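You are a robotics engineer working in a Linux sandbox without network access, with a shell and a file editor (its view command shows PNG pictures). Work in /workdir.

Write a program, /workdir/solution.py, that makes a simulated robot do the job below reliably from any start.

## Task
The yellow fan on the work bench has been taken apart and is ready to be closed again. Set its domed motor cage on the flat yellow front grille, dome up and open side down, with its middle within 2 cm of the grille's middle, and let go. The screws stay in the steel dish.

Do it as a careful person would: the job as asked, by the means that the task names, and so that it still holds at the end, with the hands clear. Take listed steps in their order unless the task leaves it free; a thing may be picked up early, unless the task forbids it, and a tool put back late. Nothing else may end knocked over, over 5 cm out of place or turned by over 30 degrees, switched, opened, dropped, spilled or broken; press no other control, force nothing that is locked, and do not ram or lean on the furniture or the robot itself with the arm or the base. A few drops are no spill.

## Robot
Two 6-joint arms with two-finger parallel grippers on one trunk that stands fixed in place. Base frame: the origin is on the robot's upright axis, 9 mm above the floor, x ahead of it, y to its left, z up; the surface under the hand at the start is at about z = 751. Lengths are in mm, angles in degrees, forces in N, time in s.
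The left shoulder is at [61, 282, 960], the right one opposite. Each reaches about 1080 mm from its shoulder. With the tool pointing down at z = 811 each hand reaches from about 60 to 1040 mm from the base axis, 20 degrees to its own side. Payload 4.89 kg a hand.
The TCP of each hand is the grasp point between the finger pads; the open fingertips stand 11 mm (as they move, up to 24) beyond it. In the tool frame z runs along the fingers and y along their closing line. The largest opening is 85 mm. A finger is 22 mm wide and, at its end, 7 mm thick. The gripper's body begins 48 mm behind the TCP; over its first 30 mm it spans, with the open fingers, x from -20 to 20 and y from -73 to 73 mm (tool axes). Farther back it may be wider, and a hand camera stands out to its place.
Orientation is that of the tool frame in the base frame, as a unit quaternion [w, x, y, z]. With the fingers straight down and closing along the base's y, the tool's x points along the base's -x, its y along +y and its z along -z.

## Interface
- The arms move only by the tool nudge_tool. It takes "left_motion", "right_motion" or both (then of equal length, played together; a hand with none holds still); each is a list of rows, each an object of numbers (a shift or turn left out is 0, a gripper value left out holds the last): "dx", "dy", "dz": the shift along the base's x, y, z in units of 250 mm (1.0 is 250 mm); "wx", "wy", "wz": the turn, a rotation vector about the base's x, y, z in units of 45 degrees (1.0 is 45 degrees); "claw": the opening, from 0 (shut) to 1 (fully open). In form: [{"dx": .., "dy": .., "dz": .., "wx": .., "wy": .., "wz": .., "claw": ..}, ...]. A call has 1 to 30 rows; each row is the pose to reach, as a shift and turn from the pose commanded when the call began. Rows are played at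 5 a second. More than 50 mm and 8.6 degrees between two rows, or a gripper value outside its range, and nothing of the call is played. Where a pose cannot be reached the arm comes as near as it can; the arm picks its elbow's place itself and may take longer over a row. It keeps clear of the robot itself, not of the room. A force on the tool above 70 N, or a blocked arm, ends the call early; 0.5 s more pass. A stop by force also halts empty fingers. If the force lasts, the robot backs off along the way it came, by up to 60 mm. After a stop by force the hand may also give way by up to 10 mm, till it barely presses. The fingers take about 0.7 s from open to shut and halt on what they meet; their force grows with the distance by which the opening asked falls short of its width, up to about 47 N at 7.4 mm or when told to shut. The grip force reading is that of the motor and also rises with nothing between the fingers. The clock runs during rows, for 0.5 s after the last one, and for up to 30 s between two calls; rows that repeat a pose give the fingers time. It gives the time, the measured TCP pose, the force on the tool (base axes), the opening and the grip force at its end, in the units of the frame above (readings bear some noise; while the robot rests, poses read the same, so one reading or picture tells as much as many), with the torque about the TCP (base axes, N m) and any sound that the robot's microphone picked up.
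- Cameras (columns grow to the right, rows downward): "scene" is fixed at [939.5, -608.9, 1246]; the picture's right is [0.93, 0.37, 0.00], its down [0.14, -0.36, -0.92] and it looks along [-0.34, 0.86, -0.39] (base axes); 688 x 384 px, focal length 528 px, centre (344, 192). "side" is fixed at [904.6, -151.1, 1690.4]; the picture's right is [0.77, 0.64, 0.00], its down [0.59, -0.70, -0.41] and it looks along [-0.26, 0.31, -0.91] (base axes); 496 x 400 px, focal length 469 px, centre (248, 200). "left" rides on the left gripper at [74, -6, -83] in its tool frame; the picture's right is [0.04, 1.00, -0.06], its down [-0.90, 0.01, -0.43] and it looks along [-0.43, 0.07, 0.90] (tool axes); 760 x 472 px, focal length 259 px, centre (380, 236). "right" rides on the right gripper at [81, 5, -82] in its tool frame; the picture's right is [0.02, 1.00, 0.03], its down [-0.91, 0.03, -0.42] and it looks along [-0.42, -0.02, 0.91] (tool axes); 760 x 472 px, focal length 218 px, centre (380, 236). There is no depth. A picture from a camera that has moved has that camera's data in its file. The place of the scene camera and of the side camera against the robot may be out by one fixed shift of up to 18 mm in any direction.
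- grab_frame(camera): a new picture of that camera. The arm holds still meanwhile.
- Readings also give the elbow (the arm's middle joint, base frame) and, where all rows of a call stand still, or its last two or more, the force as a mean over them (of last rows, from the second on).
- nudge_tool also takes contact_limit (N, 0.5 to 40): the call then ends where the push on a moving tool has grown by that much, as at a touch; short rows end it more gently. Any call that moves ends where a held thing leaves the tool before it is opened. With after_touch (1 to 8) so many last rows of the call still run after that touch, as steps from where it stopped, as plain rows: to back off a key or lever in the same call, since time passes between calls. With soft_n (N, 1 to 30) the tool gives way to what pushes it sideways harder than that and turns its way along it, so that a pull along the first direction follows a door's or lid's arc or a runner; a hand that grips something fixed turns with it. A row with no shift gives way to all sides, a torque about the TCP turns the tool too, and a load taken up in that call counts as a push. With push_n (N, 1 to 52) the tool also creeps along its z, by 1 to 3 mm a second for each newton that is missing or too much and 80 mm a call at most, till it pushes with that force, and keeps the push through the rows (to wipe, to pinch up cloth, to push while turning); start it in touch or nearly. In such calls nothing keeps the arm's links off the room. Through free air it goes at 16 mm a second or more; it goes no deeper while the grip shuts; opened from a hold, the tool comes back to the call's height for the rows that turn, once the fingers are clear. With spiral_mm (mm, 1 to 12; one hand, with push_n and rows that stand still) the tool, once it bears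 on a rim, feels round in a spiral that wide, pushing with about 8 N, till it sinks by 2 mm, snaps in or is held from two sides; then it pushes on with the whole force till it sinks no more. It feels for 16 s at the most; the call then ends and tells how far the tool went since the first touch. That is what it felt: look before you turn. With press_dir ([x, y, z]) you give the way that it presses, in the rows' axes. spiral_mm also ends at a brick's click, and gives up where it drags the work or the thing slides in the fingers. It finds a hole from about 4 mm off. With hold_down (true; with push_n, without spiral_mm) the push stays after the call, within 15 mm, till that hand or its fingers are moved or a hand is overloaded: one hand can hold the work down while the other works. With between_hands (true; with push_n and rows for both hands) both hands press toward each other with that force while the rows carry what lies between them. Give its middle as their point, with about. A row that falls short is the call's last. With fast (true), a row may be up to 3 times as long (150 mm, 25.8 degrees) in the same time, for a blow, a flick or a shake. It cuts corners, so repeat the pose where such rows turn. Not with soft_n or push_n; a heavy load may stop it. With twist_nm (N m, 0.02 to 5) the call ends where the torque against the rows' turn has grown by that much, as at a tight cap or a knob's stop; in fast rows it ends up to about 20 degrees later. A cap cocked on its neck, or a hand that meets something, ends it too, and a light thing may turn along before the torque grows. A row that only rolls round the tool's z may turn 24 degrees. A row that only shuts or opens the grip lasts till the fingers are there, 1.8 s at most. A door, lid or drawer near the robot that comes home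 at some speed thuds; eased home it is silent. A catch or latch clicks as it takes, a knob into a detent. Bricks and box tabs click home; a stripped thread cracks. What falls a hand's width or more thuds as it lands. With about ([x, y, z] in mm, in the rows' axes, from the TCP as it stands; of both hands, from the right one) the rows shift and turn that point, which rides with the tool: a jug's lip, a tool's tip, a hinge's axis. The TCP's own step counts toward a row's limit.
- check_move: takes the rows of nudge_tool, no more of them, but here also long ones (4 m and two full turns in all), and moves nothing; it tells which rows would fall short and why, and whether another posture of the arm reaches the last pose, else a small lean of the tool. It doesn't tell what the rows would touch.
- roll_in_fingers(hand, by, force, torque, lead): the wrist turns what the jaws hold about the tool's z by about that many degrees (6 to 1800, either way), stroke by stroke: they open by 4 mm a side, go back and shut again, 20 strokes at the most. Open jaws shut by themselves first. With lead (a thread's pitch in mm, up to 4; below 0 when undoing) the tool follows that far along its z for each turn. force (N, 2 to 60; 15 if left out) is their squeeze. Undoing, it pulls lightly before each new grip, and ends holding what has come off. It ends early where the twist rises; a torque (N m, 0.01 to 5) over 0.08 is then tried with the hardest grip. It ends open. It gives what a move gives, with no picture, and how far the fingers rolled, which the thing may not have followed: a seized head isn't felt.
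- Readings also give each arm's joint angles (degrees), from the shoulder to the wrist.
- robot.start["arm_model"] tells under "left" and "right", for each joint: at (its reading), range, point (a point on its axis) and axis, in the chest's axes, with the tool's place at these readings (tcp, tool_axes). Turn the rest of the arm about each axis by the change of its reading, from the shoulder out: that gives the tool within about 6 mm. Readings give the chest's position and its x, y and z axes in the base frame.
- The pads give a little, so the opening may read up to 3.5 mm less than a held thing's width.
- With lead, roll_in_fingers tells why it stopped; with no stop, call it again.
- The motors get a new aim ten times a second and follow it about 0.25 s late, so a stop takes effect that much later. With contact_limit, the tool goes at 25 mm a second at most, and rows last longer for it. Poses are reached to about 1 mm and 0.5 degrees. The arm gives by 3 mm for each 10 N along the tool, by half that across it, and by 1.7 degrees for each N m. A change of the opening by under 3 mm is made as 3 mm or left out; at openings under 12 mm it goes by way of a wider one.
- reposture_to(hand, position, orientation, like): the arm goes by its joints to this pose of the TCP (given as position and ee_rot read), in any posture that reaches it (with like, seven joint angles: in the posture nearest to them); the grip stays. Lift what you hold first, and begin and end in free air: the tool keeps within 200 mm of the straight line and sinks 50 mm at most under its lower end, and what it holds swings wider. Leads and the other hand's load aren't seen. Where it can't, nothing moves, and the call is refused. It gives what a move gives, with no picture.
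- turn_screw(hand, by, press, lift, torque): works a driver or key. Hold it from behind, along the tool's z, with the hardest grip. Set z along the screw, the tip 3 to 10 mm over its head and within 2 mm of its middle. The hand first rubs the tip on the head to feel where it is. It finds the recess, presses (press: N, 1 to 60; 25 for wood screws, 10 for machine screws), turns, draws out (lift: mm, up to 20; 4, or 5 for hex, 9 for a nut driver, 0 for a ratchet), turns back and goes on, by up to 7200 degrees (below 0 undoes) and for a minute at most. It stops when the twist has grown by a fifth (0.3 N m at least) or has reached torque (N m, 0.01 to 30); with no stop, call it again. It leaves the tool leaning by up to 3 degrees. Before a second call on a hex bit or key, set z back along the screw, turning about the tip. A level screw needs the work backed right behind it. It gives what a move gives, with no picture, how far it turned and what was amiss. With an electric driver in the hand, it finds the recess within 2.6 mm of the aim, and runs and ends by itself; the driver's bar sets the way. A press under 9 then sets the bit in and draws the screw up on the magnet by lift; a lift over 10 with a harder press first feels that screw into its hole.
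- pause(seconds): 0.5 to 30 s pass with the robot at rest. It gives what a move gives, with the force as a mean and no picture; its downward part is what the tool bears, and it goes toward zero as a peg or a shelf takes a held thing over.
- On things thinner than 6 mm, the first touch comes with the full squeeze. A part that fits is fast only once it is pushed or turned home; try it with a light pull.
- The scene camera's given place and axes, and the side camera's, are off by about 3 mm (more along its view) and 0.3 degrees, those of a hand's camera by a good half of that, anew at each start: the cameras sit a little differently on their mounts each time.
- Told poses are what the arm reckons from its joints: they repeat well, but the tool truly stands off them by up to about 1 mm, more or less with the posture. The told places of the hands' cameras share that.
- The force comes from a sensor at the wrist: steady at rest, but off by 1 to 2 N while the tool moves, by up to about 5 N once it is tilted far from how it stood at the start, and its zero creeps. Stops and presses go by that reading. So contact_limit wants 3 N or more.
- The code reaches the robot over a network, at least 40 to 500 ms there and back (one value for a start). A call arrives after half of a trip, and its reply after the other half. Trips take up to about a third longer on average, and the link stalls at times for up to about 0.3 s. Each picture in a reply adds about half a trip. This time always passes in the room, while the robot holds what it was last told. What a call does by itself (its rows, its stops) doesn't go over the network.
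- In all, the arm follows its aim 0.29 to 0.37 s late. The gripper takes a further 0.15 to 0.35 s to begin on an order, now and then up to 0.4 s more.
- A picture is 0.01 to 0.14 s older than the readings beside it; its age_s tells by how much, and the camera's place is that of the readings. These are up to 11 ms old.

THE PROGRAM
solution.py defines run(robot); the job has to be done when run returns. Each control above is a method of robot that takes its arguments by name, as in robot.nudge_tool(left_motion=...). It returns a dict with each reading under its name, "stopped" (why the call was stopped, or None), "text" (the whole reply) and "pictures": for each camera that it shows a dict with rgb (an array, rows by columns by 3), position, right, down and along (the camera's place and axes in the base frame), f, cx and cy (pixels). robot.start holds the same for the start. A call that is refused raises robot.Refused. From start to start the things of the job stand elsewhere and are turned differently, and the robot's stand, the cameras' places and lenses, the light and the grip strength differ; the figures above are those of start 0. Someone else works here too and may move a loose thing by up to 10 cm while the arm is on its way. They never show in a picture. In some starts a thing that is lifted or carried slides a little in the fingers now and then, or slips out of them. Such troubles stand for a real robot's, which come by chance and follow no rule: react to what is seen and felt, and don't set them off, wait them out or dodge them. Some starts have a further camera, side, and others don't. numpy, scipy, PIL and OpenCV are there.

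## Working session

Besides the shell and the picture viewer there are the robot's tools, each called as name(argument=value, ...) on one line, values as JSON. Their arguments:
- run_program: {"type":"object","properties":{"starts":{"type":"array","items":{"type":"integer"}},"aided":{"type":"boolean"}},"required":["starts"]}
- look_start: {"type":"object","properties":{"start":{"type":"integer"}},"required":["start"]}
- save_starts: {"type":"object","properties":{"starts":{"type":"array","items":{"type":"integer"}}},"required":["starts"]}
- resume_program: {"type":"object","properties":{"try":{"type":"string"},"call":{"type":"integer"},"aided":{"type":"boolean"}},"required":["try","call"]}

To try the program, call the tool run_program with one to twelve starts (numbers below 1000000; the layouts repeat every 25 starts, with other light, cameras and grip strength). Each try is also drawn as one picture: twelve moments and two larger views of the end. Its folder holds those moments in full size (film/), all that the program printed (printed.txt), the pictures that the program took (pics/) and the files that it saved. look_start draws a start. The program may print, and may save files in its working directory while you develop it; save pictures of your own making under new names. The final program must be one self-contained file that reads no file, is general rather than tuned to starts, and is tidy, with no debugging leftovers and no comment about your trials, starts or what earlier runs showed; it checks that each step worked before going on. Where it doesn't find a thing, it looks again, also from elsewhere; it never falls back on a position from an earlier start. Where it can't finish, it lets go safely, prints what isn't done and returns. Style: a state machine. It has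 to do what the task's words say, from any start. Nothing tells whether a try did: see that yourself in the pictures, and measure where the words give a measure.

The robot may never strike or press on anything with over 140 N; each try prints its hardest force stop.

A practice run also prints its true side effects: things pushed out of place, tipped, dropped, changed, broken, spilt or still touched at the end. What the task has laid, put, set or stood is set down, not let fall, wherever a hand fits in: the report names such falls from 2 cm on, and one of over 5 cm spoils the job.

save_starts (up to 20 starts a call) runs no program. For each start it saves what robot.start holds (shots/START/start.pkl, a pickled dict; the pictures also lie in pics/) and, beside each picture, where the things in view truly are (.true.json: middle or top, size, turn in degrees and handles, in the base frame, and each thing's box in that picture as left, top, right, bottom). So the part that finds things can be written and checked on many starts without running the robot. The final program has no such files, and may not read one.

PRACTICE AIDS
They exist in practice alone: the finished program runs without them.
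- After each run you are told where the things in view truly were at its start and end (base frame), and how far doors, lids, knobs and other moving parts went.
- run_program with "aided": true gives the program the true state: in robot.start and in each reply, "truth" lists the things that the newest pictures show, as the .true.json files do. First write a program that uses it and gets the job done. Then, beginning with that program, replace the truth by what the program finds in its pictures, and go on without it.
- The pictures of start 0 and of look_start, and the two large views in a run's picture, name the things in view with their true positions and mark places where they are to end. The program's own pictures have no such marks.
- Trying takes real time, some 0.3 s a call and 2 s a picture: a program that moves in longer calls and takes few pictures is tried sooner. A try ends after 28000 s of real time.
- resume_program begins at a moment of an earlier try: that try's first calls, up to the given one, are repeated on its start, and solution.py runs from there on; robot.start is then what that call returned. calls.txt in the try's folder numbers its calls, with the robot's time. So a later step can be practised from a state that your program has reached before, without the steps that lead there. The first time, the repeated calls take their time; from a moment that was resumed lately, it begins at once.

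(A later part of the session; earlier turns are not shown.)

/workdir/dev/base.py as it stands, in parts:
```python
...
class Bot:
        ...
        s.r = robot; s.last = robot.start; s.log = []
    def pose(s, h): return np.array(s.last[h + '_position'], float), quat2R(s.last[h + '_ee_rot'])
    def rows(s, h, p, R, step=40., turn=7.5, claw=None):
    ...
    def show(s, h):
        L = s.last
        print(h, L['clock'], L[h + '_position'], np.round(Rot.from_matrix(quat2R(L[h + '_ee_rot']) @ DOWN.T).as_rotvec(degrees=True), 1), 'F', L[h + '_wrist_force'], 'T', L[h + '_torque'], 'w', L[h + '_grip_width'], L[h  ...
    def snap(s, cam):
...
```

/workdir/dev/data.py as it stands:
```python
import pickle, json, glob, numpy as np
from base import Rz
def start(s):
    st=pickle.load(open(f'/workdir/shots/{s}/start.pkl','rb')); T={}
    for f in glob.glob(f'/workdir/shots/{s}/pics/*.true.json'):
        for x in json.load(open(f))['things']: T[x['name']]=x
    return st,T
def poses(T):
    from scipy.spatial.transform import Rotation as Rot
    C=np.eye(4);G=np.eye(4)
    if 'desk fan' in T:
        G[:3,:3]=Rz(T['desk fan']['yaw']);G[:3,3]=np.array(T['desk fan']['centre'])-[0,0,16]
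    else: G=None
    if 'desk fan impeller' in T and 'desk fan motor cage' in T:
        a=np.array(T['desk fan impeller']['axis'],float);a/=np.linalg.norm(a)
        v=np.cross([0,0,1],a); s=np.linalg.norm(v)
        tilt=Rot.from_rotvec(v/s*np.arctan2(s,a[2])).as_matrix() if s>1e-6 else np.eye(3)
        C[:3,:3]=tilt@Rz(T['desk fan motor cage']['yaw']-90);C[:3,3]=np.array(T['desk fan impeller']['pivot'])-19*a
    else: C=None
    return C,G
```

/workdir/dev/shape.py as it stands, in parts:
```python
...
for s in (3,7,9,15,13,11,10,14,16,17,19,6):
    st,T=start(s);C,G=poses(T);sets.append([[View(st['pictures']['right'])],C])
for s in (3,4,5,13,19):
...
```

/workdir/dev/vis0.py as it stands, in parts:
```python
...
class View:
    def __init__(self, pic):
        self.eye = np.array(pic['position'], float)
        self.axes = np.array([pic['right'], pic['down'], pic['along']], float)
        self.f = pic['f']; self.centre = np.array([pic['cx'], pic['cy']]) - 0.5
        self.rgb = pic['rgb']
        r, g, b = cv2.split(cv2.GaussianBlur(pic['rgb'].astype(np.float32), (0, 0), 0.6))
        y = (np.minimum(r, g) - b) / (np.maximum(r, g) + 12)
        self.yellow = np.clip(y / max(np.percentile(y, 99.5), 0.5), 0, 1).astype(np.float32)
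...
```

View /workdir/dev/a.png

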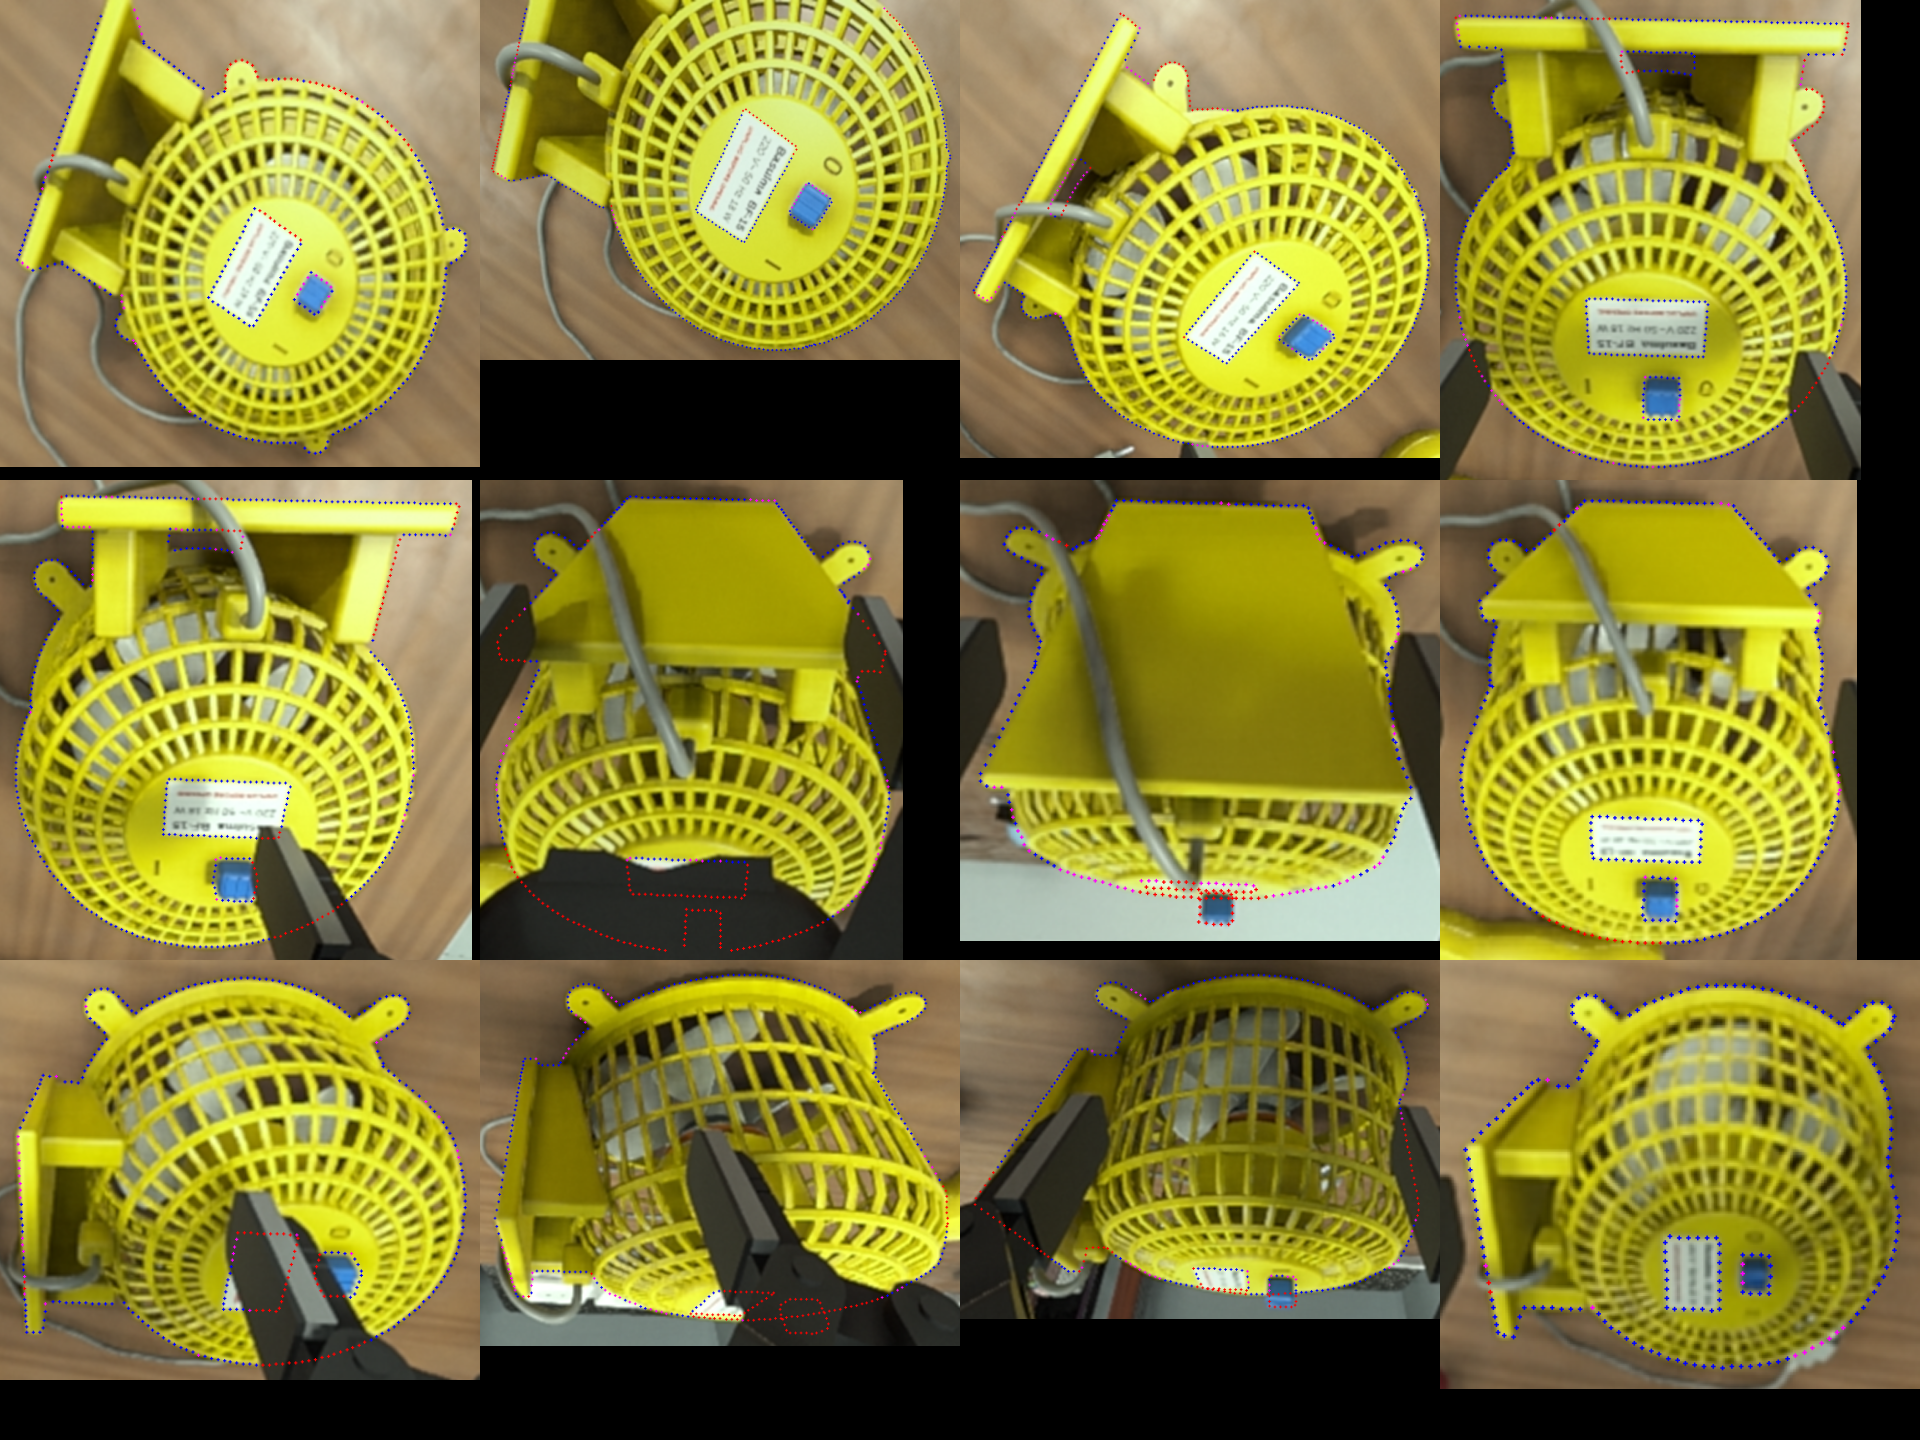

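```bash
cd /workdir; cat > dev/sol.py <<'E'
"""Set the fan's domed motor cage on its front grille.

The dome is wider than the jaws, so the cage is pinched by the upright plate of its stand, on the
side away from the cord. It is turned until the cord trails behind, carried low, centred over the
grille by sight and lowered by touch. Both parts are found by fitting their outlines to the yellow
in the pictures of all cameras.

Lengths are in mm, angles in degrees, poses are 4 x 4 matrices in the base frame. A part's own
frame stands on its axis, level with what the part stands on; the cage's x points to its plate.
"""
from collections import namedtuple
from itertools import product

import cv2
import numpy as np
from scipy.spatial.transform import Rotation

HANDS = ("left", "right")
BENCH_Z = 760.0         # rough height of the bench; only a first guess for the search
SEAT_Z = 20.0           # height of the cage's frame over the grille's when it is seated
CARRY_Z = 43.0          # height of the carried cage: its impeller just clears the grille
PLATE_X = 104.0         # from the cage's axis to the middle of the plate's thickness
PINCH_Z = 108.0         # height of the TCP on the plate
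PLATE_WIDTHS = (4.0, 9.8)   # openings that tell of the plate, and nothing else, in the jaws
JAWS = 85.0
ENTRY_OPENING = 21.0    # lets one finger pass between the plate and the dome
FINGERTIP = 24.0
BACK_OFF = 80.0         # along the tool, from the pinch to where the fingers are clear
ROLL_LIMIT = 168.0
ARM_GAP = 210.0         # least distance between the middle lines of the two arms
DOWN = np.diag([-1.0, 1.0, -1.0])


# ------------------------------------------------------------------------------------ geometry

def rot(vector):
    return Rotation.from_rotvec(np.asarray(vector, float), degrees=True).as_matrix()


def rotvec(matrix):
    return Rotation.from_matrix(matrix).as_rotvec(degrees=True)


def frame(rotation=np.eye(3), position=(0, 0, 0)):
    pose = np.eye(4)
    pose[:3, :3], pose[:3, 3] = rotation, position
    return pose


def upright(position, yaw):
    return frame(rot([0, 0, yaw]), position)


def apply(pose, points):
    return np.asarray(points, float) @ pose[:3, :3].T + pose[:3, 3]


def raised(pose, by):
    return frame(position=(0, 0, by)) @ pose


def backed(tool, by):
    return tool @ frame(position=(0, 0, -by))


def wrap(angle):
    return (angle + 180.0) % 360.0 - 180.0


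def heading(vector):
    return np.degrees(np.arctan2(vector[1], vector[0]))


def yaw_of(pose):
    return heading([pose[0, 0] + pose[1, 1], pose[1, 0] - pose[0, 1]])


def tilt_of(pose):
    return np.degrees(np.arccos(np.clip(pose[2, 2], -1, 1)))


def gap(a, b):
    """Distance and angle between two poses."""
    return np.linalg.norm(a[:3, 3] - b[:3, 3]), np.linalg.norm(rotvec(a[:3, :3] @ b[:3, :3].T))


def close_to(a, b, distance, angle):
    apart, turned = gap(a, b)
    return apart <= distance and turned <= angle


def lean_to(direction):
    """Rotation vector that takes straight down to this direction."""
    axis = np.cross([0, 0, -1], direction)
    size = np.linalg.norm(axis)
    return axis / max(size, 1e-9) * np.degrees(np.arctan2(size, -direction[2]))


def eased(steps):
    """Fractions of a way that starts and ends gently and is nowhere faster than 1 / steps."""
    count = max(1, int(np.ceil(1.5 * steps)))
    t = np.arange(1, count + 1) / count
    return t * t * (3 - 2 * t)


def blend(a, b, t):
    turn = rotvec(b[:3, :3] @ a[:3, :3].T)
    return frame(rot(turn * t) @ a[:3, :3], a[:3, 3] + t * (b[:3, 3] - a[:3, 3]))


def line(a, b, step, turn_step=5.0):
    distance, angle = gap(a, b)
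    return [blend(a, b, t) for t in eased(max(distance / step, angle / turn_step))]


# -------------------------------------------------------------------------------- the two parts

def circle(radius, z, x=0.0, count=48):
    angles = np.arange(count) * 2 * np.pi / count
    return np.c_[x + radius * np.cos(angles), radius * np.sin(angles), np.full(count, z)]


def box(xs, ys, zs):
    return np.array(list(product(xs, ys, zs)), float)


def at_corners(points):
    return [points @ rot([0, 0, angle]).T for angle in (45, 135, 225, 315)]


def cage_solids():
    profile = ((83.5, 21), (81, 60), (81, 100), (76, 110), (69.5, 118), (56, 123.5), (30, 128.5))
    leg = np.vstack([box((68, 102), (33, 47), [106.5]), box((84, 102), (18, 32), [25.5])])
    tab = np.vstack([circle(9.5, z, x, 12) for x in (86, 108) for z in (20, 22.5)])
    plate = np.vstack([box((100.4, 108.6), (-54.8, 54.8), [117]),
                       box((100.4, 108.6), (-34.8, 34.8), [23.5])])
    return {"body": [np.vstack([circle(r, z) for r, z in profile]),
                     np.vstack([circle(92.5, 19), circle(92.5, 23)]), *at_corners(tab)],
            "stand": [plate, leg, leg * [1, -1, 1], box((66, 82), (-8, 8), (98, 114))],
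            "marks": [box((1.4, 24.6), (-20.5, 20.5), [128.5]),
                      box((-19.7, -8.4), (-12.3, 0.4), (128.5, 137.7))]}


def grille_solids():
    levels = ((3.5, 97.5, 26.2, 38.5), (16, 101, 29.2, 39.5), (31, 99, 27.6, 39.9))
    lobe = np.vstack([np.vstack([circle(tip, z, 109.3, 24), box([86], (-neck, neck), [z])])
                      for z, _, tip, neck in levels])
    return {"ring": [np.vstack([circle(r, z) for z, r, _, _ in levels])], "lobes": at_corners(lobe)}


# solids: convex pieces by group; all are yellow but the "marks", the label and the switch.
# bands: (height, inner radius, outer radius, weight) of rings that are yellow (+) or not (-).
# yaws: the headings from which a search starts. spread: how loosely x, y, z, tilts and yaw are held.
Part = namedtuple("Part", "solids bands yaws spread")
PARTS = {
    "cage": Part(cage_solids(), ((115, 0, 55, 1.0), (60, 0, 65, 0.5), (115, 135, 160, -0.4)),
                 range(0, 360, 30), np.array([60, 60, 20, 6, 6, 40.0])),
    "grille": Part(grille_solids(), ((26, 80, 98, 1.0), (5, 0, 30, 0.3), (26, 150, 175, -0.6)),
                   range(0, 90, 30), np.array([60, 60, 12, 0.1, 0.1, 40.0])),
}


def hand_solids(tool, opening):
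    """Generous convex pieces round a gripper, its camera and its wrist."""
    half = opening / 2
    tip = FINGERTIP - 13 * (opening / JAWS) ** 2
    finger = np.vstack([box((-13, 13), (half - 2, half + 10), [tip + 3]),
                        box((-14, 14), (half - 2, half + 18), [tip - 38])])
    linkage = np.vstack([box((-19, 19), (half - 3, half + 24), [tip - 34]),
                         box((-21, 21), (0, 60 + half / 3), [-62])])
    pieces = [finger, finger * [1, -1, 1], linkage, linkage * [1, -1, 1],
              box((-34, 34), (-42, 42), (-56, -80)), box((-50, 50), (-60, 60), (-300, -70)),
              box((30, 115), (-35, 35), (-135, -65))]
    return [apply(tool, piece) for piece in pieces]


# -------------------------------------------------------------------------------------- seeing

class View:
    """One picture: how yellow each pixel is, and which pixels the robot hides."""

    def __init__(self, camera, picture, robot_solids):
        self.camera = camera
        self.eye = np.array(picture["position"], float)
        self.axes = np.array([picture[key] for key in ("right", "down", "along")], float)
        self.focal = picture["f"]
        self.centre = np.array([picture["cx"], picture["cy"]]) - 0.5
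        rgb = np.asarray(picture["rgb"], np.float32)[..., :3]
        red, green, blue = cv2.split(cv2.GaussianBlur(rgb, (0, 0), 0.6))
        chroma = np.minimum(red, green) - blue - 0.4 * np.maximum(red - green, 0)
        yellow = chroma / (np.maximum(red, green) + 12)
        self.yellow = np.clip(yellow / max(np.percentile(yellow, 99.5), 0.45), 0, 1).astype("f4")
        self.hidden = self.paint(robot_solids, np.zeros(3))

    def local(self, points, shift):
        return (points - self.eye) @ self.axes.T - shift

    def pixels(self, points, shift):
        local = self.local(points, shift)
        return self.centre + self.focal * local[..., :2] / np.maximum(local[..., 2:], 1e-3)

    def hull(self, points, shift):
        """Order and pixels of the corners of a convex piece's outline; None if not in front."""
        if self.local(points, shift)[:, 2].min() < 10:
            return None
        uv = self.pixels(points, shift)
        order = cv2.convexHull(uv.astype("f4"), returnPoints=False)[:, 0]
        return order, uv[order]

    def paint(self, solids, shift):
        mask = np.zeros(self.yellow.shape, np.uint8)
        for hull in filter(None, (self.hull(solid, shift) for solid in solids)):
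            cv2.fillConvexPoly(mask, np.round(hull[1] * 8).astype(np.int32), 1, shift=3)
        return mask

    @staticmethod
    def read(image, uv, outside=0):
        uv = np.clip(uv, -100, 10000).astype("f4")
        return cv2.remap(image, uv[..., 0], uv[..., 1], cv2.INTER_LINEAR, borderValue=outside)

    def outline(self, solid, shift, spacing):
        """Points round a convex piece's outline, with their outward normals in the picture."""
        hull = self.hull(solid, shift)
        if hull is None or len(hull[0]) < 3:
            return np.zeros((0, 3)), np.zeros((0, 2))
        order, uv = hull
        sides = np.roll(uv, -1, 0) - uv
        lengths = np.linalg.norm(sides, axis=1) + 1e-9
        way = np.r_[0, np.cumsum(lengths)]
        at = np.arange(spacing / 2, way[-1], max(spacing, way[-1] / 400))
        side = np.searchsorted(way, at) - 1
        t = ((at - way[side]) / lengths[side])[:, None]
        points = solid[order[side]] * (1 - t) + solid[np.roll(order, -1)[side]] * t
        return points, sides[side, ::-1] * [1, -1] / lengths[side, None]

    def find_edges(self, uv, normals, reach):
        """How far along each normal, in pixels, the yellow ends, and whether it does."""
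        steps = np.arange(-reach - 4, reach + 4.01, 0.5)
        profiles = self.read(self.yellow, uv[:, None] + normals[:, None] * steps[:, None], 1)
        windows = np.lib.stride_tricks.sliding_window_view(profiles, 17, axis=1)
        steps = steps[8:-8]
        inner = windows[..., 4:7].mean(-1)
        drop = (inner - windows[..., 11:].max(-1)) * (inner > 0.45) * np.minimum(inner / 0.7, 1)
        best = np.argmax(drop * np.exp(-0.5 * (steps / (reach + 1)) ** 2), 1)
        rows = np.arange(len(best))
        window = windows[rows, best]
        high, low = window[:, 3:9].max(1, keepdims=True), window[:, 11:14].mean(1, keepdims=True)
        share = np.clip((window[:, 5:12] - low) / np.maximum(high - low, 1e-3), 0, 1)
        return steps[best] - 1.75 + 0.5 * share.sum(1), drop[rows, best] > 0.16


Match = namedtuple("Match", "points groups slopes errors found pixel_size")
Estimate = namedtuple("Estimate", "poses shifts support")


def yellow_solids(poses):
    return [apply(pose, solid) for name, pose in poses.items()
            for group, solids in PARTS[name].solids.items() if group != "marks" for solid in solids]


def match_outline(view, name, pose, shift, cover, reach, spacing):
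    """Compare the outline that a part would show with the picture; errors and reach are in mm."""
    from_above = apply(np.linalg.inv(pose), view.eye) - [0, 0, 128]
    pieces = []
    for group, solids in PARTS[name].solids.items():
        if group != "marks" or from_above[2] > 0.3 * np.linalg.norm(from_above):
            for solid in solids:
                points, normals = view.outline(apply(pose, solid), shift, spacing)
                pieces.append((points, normals, np.full(len(points), group, "U5")))
    points, normals, groups = (np.concatenate(column) for column in zip(*pieces))
    if not len(points):
        return None
    uv, marks = view.pixels(points, shift), groups == "marks"
    beyond = uv[:, None] + normals[:, None] * np.array([[1.5], [3.0], [4.5]])
    shown = ~view.read(view.hidden, beyond, 1).any(1) & (marks | ~view.read(cover, beyond).any(1))
    if shown.sum() < 8:
        return None
    normals = np.where(marks[:, None], -normals, normals)[shown]
    local = view.local(points[shown], shift)
    pixel_size = local[:, 2] / view.focal
    errors, found = view.find_edges(uv[shown], normals,
                                    int(np.clip(reach / np.median(pixel_size), 2, 40)))
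    slopes = np.c_[normals, -(normals * local[:, :2]).sum(1) / local[:, 2]]
    return Match(points[shown], groups[shown], slopes, errors * pixel_size, found, pixel_size)


class Eyes:
    """Finds the parts in a set of views, allowing for cameras that sit a little off."""

    ROUGH = (26, 20, 14, 9, 6)
    FINE = (12, 9, 6, 4, 3, 2, 2, 2)
    SURE = 0.55         # share of its outline that a part must show to count as seen

    def __init__(self):
        self.fixed_shifts = {}

    def mounting(self, camera):
        """Expected shift of a camera along its own axes, and how far it may be from that."""
        if camera in HANDS:
            return np.zeros(3), np.array([1.5, 1.5, 2.5])
        if camera in self.fixed_shifts:
            return self.fixed_shifts[camera], np.full(3, 3.0)
        return np.zeros(3), np.full(3, 11.0)

    def calibrate(self, estimate):
        for camera, shift in estimate.shifts.items():
            if camera not in HANDS:
                self.fixed_shifts.setdefault(camera, shift)

    def fit(self, views, start, names, reaches, spacing=3.0):
        """Move the named parts, and the cameras, until the outlines agree with the views."""
        cameras = sorted({view.camera for view in views})
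        poses, shifts = dict(start), {camera: self.mounting(camera)[0] for camera in cameras}
        spread = np.concatenate([PARTS[name].spread for name in names]
                                + [self.mounting(camera)[1] for camera in cameras])
        first_camera = 6 * len(names)
        state = np.zeros(len(spread))
        for reach in reaches:
            normal, pull = np.diag(spread ** -2.0), -state / spread ** 2
            tally = {name: {} for name in names}
            for view in views:
                shift, column = shifts[view.camera], first_camera + 3 * cameras.index(view.camera)
                cover = view.paint(yellow_solids(poses), shift)
                for index, name in enumerate(names):
                    match = match_outline(view, name, poses[name], shift, cover, reach, spacing)
                    if match is None:
                        continue
                    push = match.slopes @ view.axes
                    arms = match.points - poses[name][:3, 3]
                    rows = np.zeros((len(push), len(state)))
                    rows[:, 6 * index:6 * index + 6] = np.c_[push, np.radians(np.cross(arms, push))]
                    rows[:, column:column + 3] = -match.slopes
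                    noise = np.hypot(0.5, 0.6 * match.pixel_size)
                    weights = match.found / (1 + (match.errors / (noise + reach / 4)) ** 2) ** 2
                    weights *= spacing / 15 / noise ** 2
                    normal += rows.T @ (rows * weights[:, None])
                    pull += rows.T @ (weights * match.errors)
                    agrees = match.found & (abs(match.errors) < 2 * noise + (reach - 2) / 4)
                    for group in np.unique(match.groups):
                        tally[name].setdefault(group, []).extend(agrees[match.groups == group])
            state += np.linalg.solve(normal, pull)
            for index, name in enumerate(names):
                change = state[6 * index:6 * index + 6]
                poses[name] = frame(rot(change[3:]) @ start[name][:3, :3],
                                    start[name][:3, 3] + change[:3])
            for camera, change in zip(cameras, state[first_camera:].reshape(-1, 3)):
                shifts[camera] = self.mounting(camera)[0] + change
        return Estimate(poses, shifts, {name: self.support(tally[name], spacing) for name in names})

    @staticmethod
    def support(tally, spacing):
        """Share of the outline that was found, leaning to the group that agrees least."""
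        shares = [sum(hits) / (len(hits) + 12 / spacing)
                  for hits in tally.values() if len(hits) * spacing > 40]
        enough = min(1.0, sum(map(sum, tally.values())) * spacing / 200)
        return enough * (min(shares) + np.mean(shares)) / 2 if shares else 0.0

    def likely_places(self, views, name, others, bench_z, count=3, cell=10.0):
        """Places over the bench where the views show a yellow shape of about the part's size."""
        x, y = np.meshgrid(np.arange(150, 1400, cell), np.arange(-950, 1050, cell), indexing="ij")
        offsets = np.arange(-18, 19) * cell
        radii = np.hypot(*np.meshgrid(offsets, offsets))
        score = np.zeros(x.shape, "f4")
        for view in views:
            shift = self.mounting(view.camera)[0]
            solid = cv2.morphologyEx(view.yellow, cv2.MORPH_CLOSE, np.ones((5, 5), np.uint8))
            votes = np.clip((solid - 0.6) * 8, -1, 1).astype("f4")
            votes[(view.hidden | view.paint(yellow_solids(others), shift)) > 0] = 0
            for height, inner, outer, weight in PARTS[name].bands:
                layer = np.dstack([x, y, np.full(x.shape, bench_z + height)])
                band = ((radii >= inner) & (radii <= outer)).astype("f4")
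                seen = view.read(votes, view.pixels(layer, shift))
                score += weight * cv2.filter2D(seen, -1, band / band.sum())
        for _ in range(count):
            peak = np.unravel_index(np.argmax(score), score.shape)
            yield np.array([x[peak], y[peak], bench_z])
            score[np.hypot(x - x[peak], y - y[peak]) < 45] = -np.inf

    def search(self, views, name, others, bench_z):
        """Best estimate of a part whose pose is not known."""
        best = None
        for place in self.likely_places(views, name, others, bench_z):
            rough = [self.fit(views, {**others, name: upright(place, yaw)}, [name], self.ROUGH, 7.0)
                     for yaw in PARTS[name].yaws]
            for guess in sorted(rough, key=lambda guess: -guess.support[name])[:2]:
                fine = self.fit(views, guess.poses, [name], self.FINE)
                if best is None or fine.support[name] > best.support[name]:
                    best = fine
            if best.support[name] > self.SURE + 0.15:
                break
        return best

    def locate(self, views, expected, bench_z):
        """Estimate of the parts that are seen: where they are expected, or else anywhere."""
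        tracked = self.fit(views, expected, list(expected), self.FINE) if expected else None
        poses = dict(tracked.poses) if tracked else {}
        for name in PARTS:
            support = tracked.support[name] if name in expected else 0.0
            if support > self.SURE and close_to(poses[name], expected[name], 8, 4):
                continue
            others = {other: pose for other, pose in poses.items() if other != name}
            found = self.search(views, name, others, bench_z)
            if found.support[name] > support:
                poses[name], support = found.poses[name], found.support[name]
            if support < self.SURE - 0.15:
                poses.pop(name, None)
        if not poses:
            return Estimate({}, {}, {})
        final = self.fit(views, poses, list(poses), self.FINE[2:])
        seen = {name: pose for name, pose in final.poses.items() if final.support[name] > self.SURE}
        return final._replace(poses=seen)


def cord_side(view, cage, shift):
    """Which way (+1, -1 along the cage's y) the cord leaves the stand; 0 if straight or unseen."""
    along_leg = np.arange(76, 99.0)
    track = np.vstack([box(along_leg, [-40], [106.5]), box([PLATE_X], np.arange(-50, 51.0), [117]),
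                       box(along_leg, [40], [106.5])])
    uv = view.pixels(apply(cage, track), shift)[None]
    grey = np.clip(0.4 - view.read(view.yellow, uv, 1), 0, 1) * (view.read(view.hidden, uv, 1) == 0)
    if grey.sum() < 0.3:
        return 0
    crossing = np.average(track[:, 1], weights=grey[0])
    return int(np.sign(crossing)) if abs(crossing) > 3 else 0


# ------------------------------------------------------------------------------------ planning

Posture = namedtuple("Posture", "slack pan roll skeleton")
Plan = namedtuple("Plan", "cost hand side grip turn goal on_grille")


class Arm:
    """An arm with its elbow up and its wrist ahead: what it reaches and where its links lie."""

    def __init__(self, model, chest):
        points, axes = np.array(model["point"]) + chest, np.array(model["axis"])
        across = axes[1]
        self.base = np.r_[points[0, :2], points[1, 2]]
        self.upper = np.linalg.norm(np.cross(points[3] - points[1], across))
        self.fore = np.linalg.norm(np.cross(points[4] - points[3], across))
        self.offset = (points[6] - points[0]) @ across
        self.wrist = abs((points[6] - points[5]) @ axes[5])
        self.tool = abs((np.array(model["tcp"]) + chest - points[5]) @ axes[6])

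    def postures(self, tools):
        """For each pose: reach to spare, pan and roll angles, and points along the links."""
        tools = np.reshape(tools, (-1, 4, 4))
        tcp, x_axis, z_axis = tools[:, :3, 3], tools[:, :3, 0], tools[:, :3, 2]
        hand = tcp - self.tool * z_axis
        away = hand - self.base
        radius = np.maximum(np.hypot(away[:, 0], away[:, 1]), abs(self.offset) + 1)
        pan = np.arctan2(away[:, 1], away[:, 0]) - np.arcsin(self.offset / radius)
        ahead = np.c_[np.cos(pan), np.sin(pan), 0 * pan]
        across = np.c_[-np.sin(pan), np.cos(pan), 0 * pan]
        link = np.cross(z_axis, across)
        link /= np.linalg.norm(link, axis=1, keepdims=True)
        wrist = hand - self.wrist * link
        out, up = ((wrist - self.base) * ahead).sum(1), wrist[:, 2] - self.base[2]
        span = np.hypot(out, up)
        bend = (self.upper ** 2 + span ** 2 - self.fore ** 2) / (2 * self.upper * span)
        rise = (np.arctan2(up, out) + np.arccos(np.clip(bend, -1, 1)))[:, None]
        elbow = self.base + self.upper * (np.cos(rise) * ahead + np.sin(rise) * [0, 0, 1])
        roll = np.arctan2((np.cross(link, x_axis) * z_axis).sum(1), -(link * x_axis).sum(1))
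        joints = np.stack([self.base + self.offset * across, elbow + self.offset * across, elbow,
                           wrist - self.offset * across, wrist, hand, tcp], 1)
        skeleton = np.concatenate([joints[:, :-1] * (1 - t) + joints[:, 1:] * t
                                   for t in np.linspace(0, 1, 5)], 1)
        return Posture(self.upper + self.fore - span, np.degrees(pan), np.degrees(roll), skeleton)

    def slack(self, path):
        """Least reach to spare along a path; below 0 too where the wrist would have to wind up."""
        posture = self.postures(path)
        roll = np.unwrap(posture.roll, period=360)
        return posture.slack.min() if abs(roll).max() <= ROLL_LIMIT else -1.0

    def route(self, a, b):
        """Straight way between two poses that rolls the wrist within its range."""
        ends = []
        for tool in (a, b):
            posture, lean = self.postures(tool), lean_to(tool[:3, 2])
            rough = posture.pan[0] + posture.roll[0]
            yaw = yaw_of(rot(-lean) @ tool[:3, :3] @ DOWN)
            ends.append(np.r_[tool[:3, 3], lean, rough + wrap(yaw - rough)])
        change = ends[1] - ends[0]
        turn = np.linalg.norm(change[3:6]) + abs(change[6])
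        way = ends[0] + eased(max(np.linalg.norm(change[:3]) / 42, turn / 7.8))[:, None] * change
        return [frame(rot(at[3:6]) @ rot([0, 0, at[6]]) @ DOWN, at[:3]) for at in way]

    def rest_pose(self):
        return frame(DOWN, self.base + [330, 0.25 * self.base[1], 150])


def pinch(side, lean, flip):
    """Tool pose in the cage's frame that pinches the plate between a leg and the cord's outlet."""
    sin, cos = np.sin(np.radians(lean)), np.cos(np.radians(lean))
    z_axis = np.array([0, -side * sin, -cos])
    x_axis = flip * np.array([0, side * cos, -sin])
    return frame(np.c_[x_axis, np.cross(z_axis, x_axis), z_axis],
                 [PLATE_X, side * (14 if lean < 5 else 15), PINCH_Z])


def hover(cage, grip):
    """Tool pose on the way into the pinch at which the fingertips are still over the whole cage."""
    tool = cage @ grip
    top = max(apply(cage, solid)[:, 2].max() for solids in PARTS["cage"].solids.values()
              for solid in solids)
    return backed(tool, FINGERTIP + (top + 22 - tool[2, 3]) / max(-tool[2, 2], 0.5))


def lifted(cage, bench_z):
    """The cage level and high enough to be carried."""
    lowest = apply(cage, circle(70, 0, count=12))[:, 2].min()
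    return upright([*cage[:2, 3], max(bench_z + CARRY_Z, lowest + 15)], yaw_of(cage))


def carry_path(start, turn, goal):
    """Poses of the lifted cage: it turns on the spot, then goes straight to the goal."""
    path = [start @ upright((0, 0, 0), turn * t) for t in np.linspace(0, 1, int(abs(turn) / 15) + 2)]
    return path + [blend(path[-1], goal, t) for t in (0.33, 0.67, 1)]


def transfers(arms, cage, sides, goals, bench_z, on_grille):
    """All ways, cheapest first, in which one hand takes the cage to one of the (cost, pose) goals."""
    start, plans = lifted(cage, bench_z), []
    ways = []
    for cost, goal in goals:
        short = wrap(yaw_of(goal) - yaw_of(start))
        over = raised(goal, bench_z + CARRY_Z - goal[2, 3])
        for turn in (short, short - np.copysign(360, short)):
            if abs(turn) <= 250:
                ways.append((cost, goal, turn, np.array([cage, *carry_path(start, turn, over)])))
    for hand, side, lean, flip in product(arms, sides, (0, 10, 20, 30), (1, -1)):
        grip = pinch(side, lean, flip)
        entry = hover(cage, grip)
        if arms[hand].slack([entry, cage @ grip]) < 6:
            continue
        for cost, goal, turn, path in ways:
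            slack = arms[hand].slack([entry, *(path @ grip), backed(goal @ grip, BACK_OFF)])
            if slack >= 6:
                cost += abs(turn) / 120 + abs(lean - 18) / 20 + (1 - flip) / 4
                cost += max(0, 40 - slack) / 15
                plans.append(Plan(cost, hand, side, grip, turn, goal, on_grille))
    return sorted(plans, key=lambda plan: plan.cost)


def seats(grille, trail):
    """Goals on the grille with the plate toward the trailing cord, best with tabs on the lobes."""
    yaws = trail + wrap(4 * (yaw_of(grille) - trail)) / 4 + np.arange(-120, 121, 10)
    return [((abs(yaw - trail) / 45) ** 2 + 2 * (abs(wrap(4 * (yaw - yaw_of(grille)))) > 1),
             upright(grille[:3, 3] + [0, 0, SEAT_Z], yaw)) for yaw in yaws if abs(yaw - trail) <= 75]


def plan_move(arms, cage, grille, sides, trail):
    """Plan to seat the cage, or else to stand it where a second grip can; None if there is none."""
    bench_z, goals = grille[2, 3], seats(grille, trail)
    direct = transfers(arms, cage, sides, goals, bench_z, True)
    if direct:
        return direct[0]
    away = (cage - grille)[:3, 3] * [1, 1, 0]
    distance = np.linalg.norm(away)
    stops = [(abs(turn) / 60, upright(grille[:3, 3] + away / max(distance, 1) * spacing, trail + turn))
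             for spacing in (max(distance, 250), max(distance - 80, 250), 250)
             for turn in (0, -30, 30, -60, 60)]
    tried = []
    for plan in transfers(arms, cage, sides, stops, bench_z, False):
        if not any(plan.goal is goal for goal in tried):
            tried.append(plan.goal)
            if all(transfers(arms, plan.goal, [side], goals, bench_z, True) for side in sides):
                return plan
    return None


def viewpoints(arm, target, mount, lowest):
    """Tool poses, best first, whose camera sees the target clear of the fingers."""
    toward_arm = heading(arm.base - target)
    options = []
    for distance, slant, side in product((260, 320, 400, 500, 620), (0, 14, 28, 42, 54),
                                         (0, -30, 30, -60, 60, -85, 85)):
        if slant or not side:
            look = rot([0, 0, toward_arm + side]) @ rot([0, slant, 0]) @ [0, 0, -1]
            rotation = rot(lean_to(look)) @ rot([0, 0, toward_arm + 180]) @ DOWN
            tool = frame(rotation, target - distance * look - rotation @ mount)
            if tool[2, 3] >= lowest and arm.slack(tool) > 15:
                options.append((distance / 100 + slant / 18 + abs(side) / 150, tool))
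    return [tool for _, tool in sorted(options, key=lambda option: option[0])]


# ------------------------------------------------------------------------------------ the robot

class Body:
    """Moves the hands and takes the pictures."""

    def __init__(self, robot):
        self.robot, self.reading = robot, robot.start
        chest = np.array(self.reading["chest position"], float)
        self.arms = {hand: Arm(self.reading["arm_model"][hand], chest) for hand in HANDS}
        self.aims = {hand: self.tool(hand) for hand in HANDS}
        self.cameras = list(self.reading["pictures"])
        self.mounts = {hand: apply(np.linalg.inv(self.tool(hand)),
                                   self.reading["pictures"][hand]["position"]) for hand in HANDS}

    def tool(self, hand):
        w, x, y, z = self.reading[hand + "_ee_rot"]
        return frame(Rotation.from_quat([x, y, z, w]).as_matrix(), self.reading[hand + "_position"])

    def opening(self, hand):
        return self.reading[hand + "_grip_width"]

    def lift_force(self, hand):
        """Upward force on the tool at rest."""
        self.reading = self.robot.pause(seconds=0.5)
        return self.reading[hand + "_wrist_force"][2]

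    def follow(self, hand, path, opening=None, **options):
        """Play a path of tool poses; True if the hand came to its end."""
        for first in range(0, len(path), 22):
            aim, part = self.aims[hand], path[first:first + 22]
            rows = []
            for pose in part:
                values = np.r_[(pose - aim)[:3, 3] / 250, rotvec(pose[:3, :3] @ aim[:3, :3].T) / 45]
                rows.append(dict(zip(("dx", "dy", "dz", "wx", "wy", "wz"), values.tolist())))
                if opening is not None:
                    rows[-1]["claw"] = opening / JAWS
            self.reading = self.robot.nudge_tool(**{hand + "_motion": rows}, **options)
            arrived = not self.reading["stopped"] and close_to(self.tool(hand), part[-1], 3.5, 2)
            self.aims[hand] = part[-1] if arrived else self.tool(hand)
            if not arrived:
                return False
        return True

    def move(self, hand, goal, step, **options):
        return self.follow(hand, line(self.aims[hand], goal, step), **options)

    def feel(self, hand, goal, step, limit):
        """Go slowly toward the goal; True if nothing was touched on the way."""
        aim = self.aims[hand]
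        count = max(1, int(np.ceil(gap(aim, goal)[0] / step)), int(np.ceil(gap(aim, goal)[1] / 4)))
        path = [blend(aim, goal, (index + 1) / count) for index in range(count)]
        return self.follow(hand, path, contact_limit=limit)

    def set_jaws(self, hand, opening):
        self.follow(hand, [self.aims[hand]], opening)

    def is_clear(self, hand, path):
        """Whether the arm keeps away from the other one along the path."""
        other = other_hand(hand)
        still = self.arms[other].postures(self.tool(other)).skeleton[0]
        links = self.arms[hand].postures([self.aims[hand], *path]).skeleton
        gaps = np.linalg.norm(links[:, :, None] - still, axis=-1).min((1, 2))
        return gaps.min() >= min(ARM_GAP, gaps[0] - 1)

    def make_room(self, hand, path):
        """Send the other hand to its rest if it is in the way of this one's path."""
        if not self.is_clear(hand, path):
            self.rest(other_hand(hand))

    def rest(self, hand):
        arm = self.arms[hand]
        return self.follow(hand, arm.route(self.aims[hand], arm.rest_pose()), JAWS)

    def watch(self, hand, target, lowest):
        """Bring a hand's camera to the best free viewpoint for the target."""
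        arm = self.arms[hand]
        for tool in viewpoints(arm, target, self.mounts[hand], lowest):
            if close_to(tool, self.aims[hand], 15, 4):
                return True
            path = arm.route(self.aims[hand], tool)
            if self.is_clear(hand, path):
                return self.follow(hand, path, JAWS)
        return False

    def views(self, pictures=None):
        """Views of these pictures, or of new ones from all cameras."""
        solids = []
        for hand in HANDS:
            solids += hand_solids(self.tool(hand), self.opening(hand))
            links = self.arms[hand].postures(self.tool(hand)).skeleton[0]
            solids += [point + box(*[(-48, 48)] * 3) for point in links.reshape(5, 6, 3)[:, 2:5]
                       .reshape(-1, 3)]
        if pictures is None:
            pictures = {camera: self.robot.grab_frame(camera=camera)["pictures"][camera]
                        for camera in self.cameras}
        return [View(camera, picture, solids) for camera, picture in pictures.items()]


def other_hand(hand):
    return HANDS[1 - HANDS.index(hand)]


# ---------------------------------------------------------------------------- the state machine

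class Job:
    """Each state is a method that does one step, checks it and returns the next state."""

    MAX_VISITS = {"search": 8, "inspect": 14, "approach": 24, "pinch": 9, "align": 16}

    def __init__(self, robot):
        self.body, self.eyes = Body(robot), Eyes()
        self.poses = {}             # where the parts were seen last
        self.views, self.estimate = [], None
        self.bench_z = BENCH_Z
        self.trail = None           # heading from the grille to where the cord comes from
        self.plan = None
        self.grip = None            # tool pose in the cage's frame while the fingers are at the plate
        self.empty_force = 0.0
        self.bad_side = None
        self.blocked_seats = 0
        self.visits = {}
        self.trouble = "the cage is not on the grille"

    def run(self):
        state = self.survey
        while state is not None:
            name = state.__name__
            self.visits[name] = self.visits.get(name, 0) + 1
            print("state:", name)
            if self.visits[name] > self.MAX_VISITS.get(name, 99):
                state = self.give_up
                continue
            try:
                state = state()
            except self.body.robot.Refused as refusal:
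                self.report(f"a call was refused ({refusal})")
                state = None if name == "give_up" else self.give_up

    # Helpers

    def report(self, trouble):
        self.trouble = trouble
        print("  trouble:", trouble)

    def look(self, pictures=None):
        """Update the parts' poses from new pictures; gives the names of those that were seen."""
        self.views = self.body.views(pictures)
        self.estimate = self.eyes.locate(self.views, self.poses, self.bench_z)
        self.poses.update(self.estimate.poses)
        if "grille" in self.estimate.poses:
            self.bench_z = self.poses["grille"][2, 3]
        return set(self.estimate.poses)

    def look_at_load(self):
        """Look, and take from that how the cage now sits in the fingers."""
        self.poses["cage"] = self.held_cage()
        seen = self.look()
        if "cage" in seen:
            self.grip = np.linalg.inv(self.poses["cage"]) @ self.body.tool(self.plan.hand)
        return seen

    def held_cage(self):
        return self.body.tool(self.plan.hand) @ np.linalg.inv(self.grip)

    def holds_plate(self):
        return self.body.opening(self.plan.hand) >= PLATE_WIDTHS[0]

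    def safe_height(self):
        """Lowest TCP height at which a hand may pass over the cage."""
        return (self.poses["cage"][2, 3] if "cage" in self.poses else self.bench_z) + 205

    def watch(self, hand, name):
        middle = apply(self.poses[name], [45, 0, 90] if name == "cage" else [0, 0, 40])
        return self.body.watch(hand, middle, self.safe_height())

    def seating(self):
        """Distance between the parts' axes, height over the seat, and tilt of the cage."""
        offset = apply(self.poses["cage"], [0, 0, 20]) - self.poses["grille"][:3, 3]
        return np.hypot(*offset[:2]), offset[2] - 20 - SEAT_Z, tilt_of(self.poses["cage"])

    def goal(self):
        """The planned goal, following the grille if that is where it is."""
        if not self.plan.on_grille:
            return self.plan.goal
        grille = self.poses["grille"]
        skew = wrap(4 * (yaw_of(grille) - yaw_of(self.plan.goal))) / 4
        return upright(grille[:3, 3] + [0, 0, SEAT_Z], yaw_of(self.plan.goal) + skew * (abs(skew) < 4))

    def over_goal(self):
        goal = self.goal()
        return raised(goal, self.bench_z + CARRY_Z - goal[2, 3])

    def carry_along(self, cage_path):
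        """Take the held cage along these poses; True if it came there, still held."""
        tools = [pose @ self.grip for pose in cage_path]
        self.body.make_room(self.plan.hand, tools)
        aim = self.body.aims[self.plan.hand]
        if not close_to(aim, tools[0], 25, 6):
            tools = line(aim, tools[0], 15) + tools[1:]
        return self.body.follow(self.plan.hand, tools) and self.holds_plate()

    def carry_failed(self):
        if self.holds_plate():
            self.report("the arm could not carry the cage as planned")
            return self.put_down
        self.report("the cage left the fingers")
        return self.release

    # States

    def survey(self):
        """Find both parts in the pictures of the start."""
        seen = self.look(self.body.robot.start["pictures"])
        return self.inspect if seen == set(PARTS) else self.search

    def search(self):
        """Look over the bench from other places."""
        self.report("the cage or the grille is not to be seen")
        spots = ((780, 120), (650, 380), (900, 0), (650, -120))
        x, y = spots[(self.visits["search"] - 1) % len(spots)]
        for hand, sideways in zip(HANDS, (120, -220)):
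            self.body.watch(hand, np.array([x, y + sideways, self.bench_z]), self.bench_z + 340)
        return self.inspect if self.look() == set(PARTS) else self.search

    def inspect(self):
        """See both parts from close by, and decide whether anything is left to do."""
        cage = self.poses["cage"]
        spans = {name: [np.linalg.norm((self.poses[name][:3, 3] - self.body.arms[hand].base)[:2])
                        for hand in HANDS] for name in PARTS}
        first = int(spans["cage"][1] + spans["grille"][0] / 2 < spans["cage"][0] + spans["grille"][1] / 2)
        near, far = HANDS[first], HANDS[1 - first]
        self.body.make_room(near, [frame(DOWN, cage[:3, 3] + [60, 0, 250])])
        self.watch(near, "cage")
        self.watch(far, "grille")
        if self.look() != set(PARTS):
            return self.search
        if not close_to(cage, self.poses["cage"], 40, 180):
            return self.inspect
        self.eyes.calibrate(self.estimate)
        offset, height, tilt = self.seating()
        print(f"  cage: {offset:.1f} mm from the grille's axis, {height:+.1f} mm over the seat, "
              f"tilted {tilt:.1f} degrees")
        if offset < 7 and abs(height) < 6 and tilt < 4:
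            return self.finish
        self.trouble = "the cage is not seated on the grille"
        return self.choose

    def choose(self):
        """Pick the hand, the pinch and the heading that the cage is to end with."""
        cage, grille = self.poses["cage"], self.poses["grille"]
        if tilt_of(cage) > 35:
            self.report("the cage has fallen over")
            return self.give_up
        if self.trail is None:
            self.trail = heading((cage - grille)[:3, 3])
        view = min((view for view in self.views if view.camera in HANDS),
                   key=lambda view: np.linalg.norm((view.eye - cage[:3, 3])[:2]))
        taken = self.bad_side or cord_side(view, cage, self.estimate.shifts[view.camera])
        for sides in ([side for side in (1, -1) if side != taken], (1, -1)):
            self.plan = plan_move(self.body.arms, cage, grille, sides, self.trail)
            if self.plan:
                return self.approach
        self.report("no hand reaches both the cage's plate and the grille")
        return self.give_up

    def approach(self):
        """Bring the fingers over the plate, and see that the cage is still there."""
        hand, cage = self.plan.hand, self.poses["cage"]
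        path = self.body.arms[hand].route(self.body.aims[hand], hover(cage, self.plan.grip))
        self.body.make_room(hand, path)
        if not self.body.follow(hand, path, ENTRY_OPENING):
            self.report("the hand did not get over the plate")
            return self.inspect
        grille = self.poses["grille"]
        seen = self.look()
        if ("cage" not in seen or not close_to(cage, self.poses["cage"], 12, 8)
                or not close_to(grille, self.poses["grille"], 15, 180)):
            self.report("a part is no longer where it was")
            return self.inspect
        return self.pinch

    def pinch(self):
        """Slide the fingers down either side of the plate and shut them."""
        hand, cage = self.plan.hand, self.poses["cage"]
        self.grip = self.plan.grip
        self.body.move(hand, hover(cage, self.grip), 10)
        self.empty_force = self.body.lift_force(hand)
        if not self.body.feel(hand, cage @ self.grip, 4, 6):
            self.report("the fingers met something on their way to the plate")
            self.bad_side = self.plan.side if self.bad_side is None else None
            return self.release
        self.body.set_jaws(hand, 0)
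        self.body.lift_force(hand)
        if not PLATE_WIDTHS[0] <= self.body.opening(hand) <= PLATE_WIDTHS[1]:
            self.report(f"the jaws stand at {self.body.opening(hand)} mm, which is not the plate")
            return self.release
        return self.lift

    def lift(self):
        """Raise the cage, and check that it came along."""
        cage = self.held_cage()
        if not self.carry_along(line(cage, lifted(cage, self.bench_z), 10, 2.5)):
            return self.carry_failed()
        weight = self.empty_force - self.body.lift_force(self.plan.hand)
        if "cage" not in self.look_at_load() or weight < 2:
            self.report("the cage is not hanging in the fingers")
            return self.put_down if self.holds_plate() else self.release
        return self.turn

    def turn(self):
        """Turn the cage on the spot until the cord will trail behind it."""
        cage = self.held_cage()
        start = upright([*cage[:2, 3], self.bench_z + CARRY_Z], yaw_of(cage))
        turn = self.plan.turn + wrap(yaw_of(self.goal()) - yaw_of(start) - self.plan.turn)
        if not self.carry_along([start @ upright((0, 0, 0), turn * t) for t in eased(abs(turn) / 7)]):
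            return self.carry_failed()
        return self.carry

    def carry(self):
        """Take the cage up to the grille's edge, see how it hangs, then take it over the goal."""
        cage, over = self.held_cage(), self.over_goal()
        distance = gap(cage, over)[0]
        if distance > 215:
            if not self.carry_along(line(cage, blend(cage, over, 1 - 200 / distance), 25)):
                return self.carry_failed()
        self.look_at_load()
        if not self.holds_plate():
            return self.carry_failed()
        cage, over = self.held_cage(), self.over_goal()
        level = upright([*cage[:2, 3], over[2, 3]], yaw_of(cage))
        if self.body.arms[self.plan.hand].slack([level @ self.grip, over @ self.grip]) < 1:
            self.report("the grille is out of reach with this grip")
            return self.put_down
        if not self.carry_along(line(cage, level, 8) + line(level, over, 22)):
            return self.carry_failed()
        return self.align if self.plan.on_grille else self.put_down

    def align(self):
        """Bring the cage level and centred over the grille as both are seen now."""
        self.watch(other_hand(self.plan.hand), "grille")
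        seen = self.look_at_load()
        if not self.holds_plate():
            return self.carry_failed()
        if seen != set(PARTS):
            self.report("the cage and the grille are not both to be seen")
            return self.put_down
        cage, over = self.held_cage(), self.over_goal()
        if np.linalg.norm((cage - over)[:2, 3]) < 2 and close_to(cage, over, 8, 1.5):
            return self.lower
        if not self.carry_along(line(cage, over, 10, 2.5)):
            return self.carry_failed()
        return self.align

    def lower(self):
        """Lower the cage until the grille bears it."""
        hand, goal = self.plan.hand, self.goal()
        self.body.feel(hand, raised(goal, -10) @ self.grip, 1.6, 5)
        if not self.holds_plate():
            return self.carry_failed()
        borne = self.body.lift_force(hand) - self.empty_force > -2.5
        height = self.held_cage()[2, 3] - goal[2, 3]
        print(f"  stopped {height:+.1f} mm over the seat")
        if borne and (height < 4.5 or self.blocked_seats >= 2):
            return self.release
        self.blocked_seats += 1
        self.report("the cage did not come to rest in its seat")
        cage = self.held_cage()
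        if not self.carry_along(line(cage, raised(cage, self.over_goal()[2, 3] - cage[2, 3]), 8)):
            return self.carry_failed()
        return self.align

    def put_down(self):
        """Lower the cage where it is until something bears it."""
        hand, cage = self.plan.hand, self.held_cage()
        self.body.feel(hand, upright([*cage[:2, 3], self.bench_z - 10], yaw_of(cage)) @ self.grip, 2.5, 5)
        return self.release

    def release(self):
        """Open the fingers and draw them off the plate the way they came."""
        hand = self.plan.hand
        self.poses["cage"] = self.held_cage() if self.holds_cage() else self.poses["cage"]
        self.body.set_jaws(hand, ENTRY_OPENING)
        self.body.move(hand, backed(self.body.aims[hand], BACK_OFF), 14)
        self.grip = None
        return self.inspect

    def holds_cage(self):
        return self.grip is not None and PLATE_WIDTHS[0] <= self.body.opening(self.plan.hand) < 16

    def finish(self):
        print("Done: the motor cage is seated on the grille and the hands are clear.")

    def give_up(self):
        """Set down whatever is held, take the hand away and say what is left."""
        if self.holds_cage():
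            self.put_down()
        if self.grip is not None:
            self.release()
        print("Not done: the motor cage is not known to be seated on the grille;", self.trouble)


def run(robot):
    Job(robot).run()
E
cat > dev/t_start.py <<'E'
import sys,time
sys.path.insert(0,'dev')
import sol
from sol import *
from data import start,poses
class R: pass
def err(P,T,sym=360):
    d=(P-T)[:3,3]; return f'{d[0]:5.1f} {d[1]:5.1f} {d[2]:5.1f} yaw {wrap((yaw_of(P)-yaw_of(T))*360/sym)*sym/360:5.1f} tilt {tilt_of(P):4.1f}'
if __name__=='__main__':
  for s in range(20):
    st,T=start(s);C,G=poses(T);r=R();r.start=st
    b=Body(r);pics=dict(st['pictures'])
    for k in sys.argv[1:]: pics.pop(k)
    t=time.process_time();e=Eyes().locate(b.views(pics),{},BENCH_Z)
    print(s,{k:round(float(v),2) for k,v in e.support.items()},'| C',err(e.poses['cage'],C) if 'cage' in e.poses else None,'| G',err(e.poses['grille'],G,90) if 'grille' in e.poses else None,round(time.process_time()-t,1),flush=True)
E
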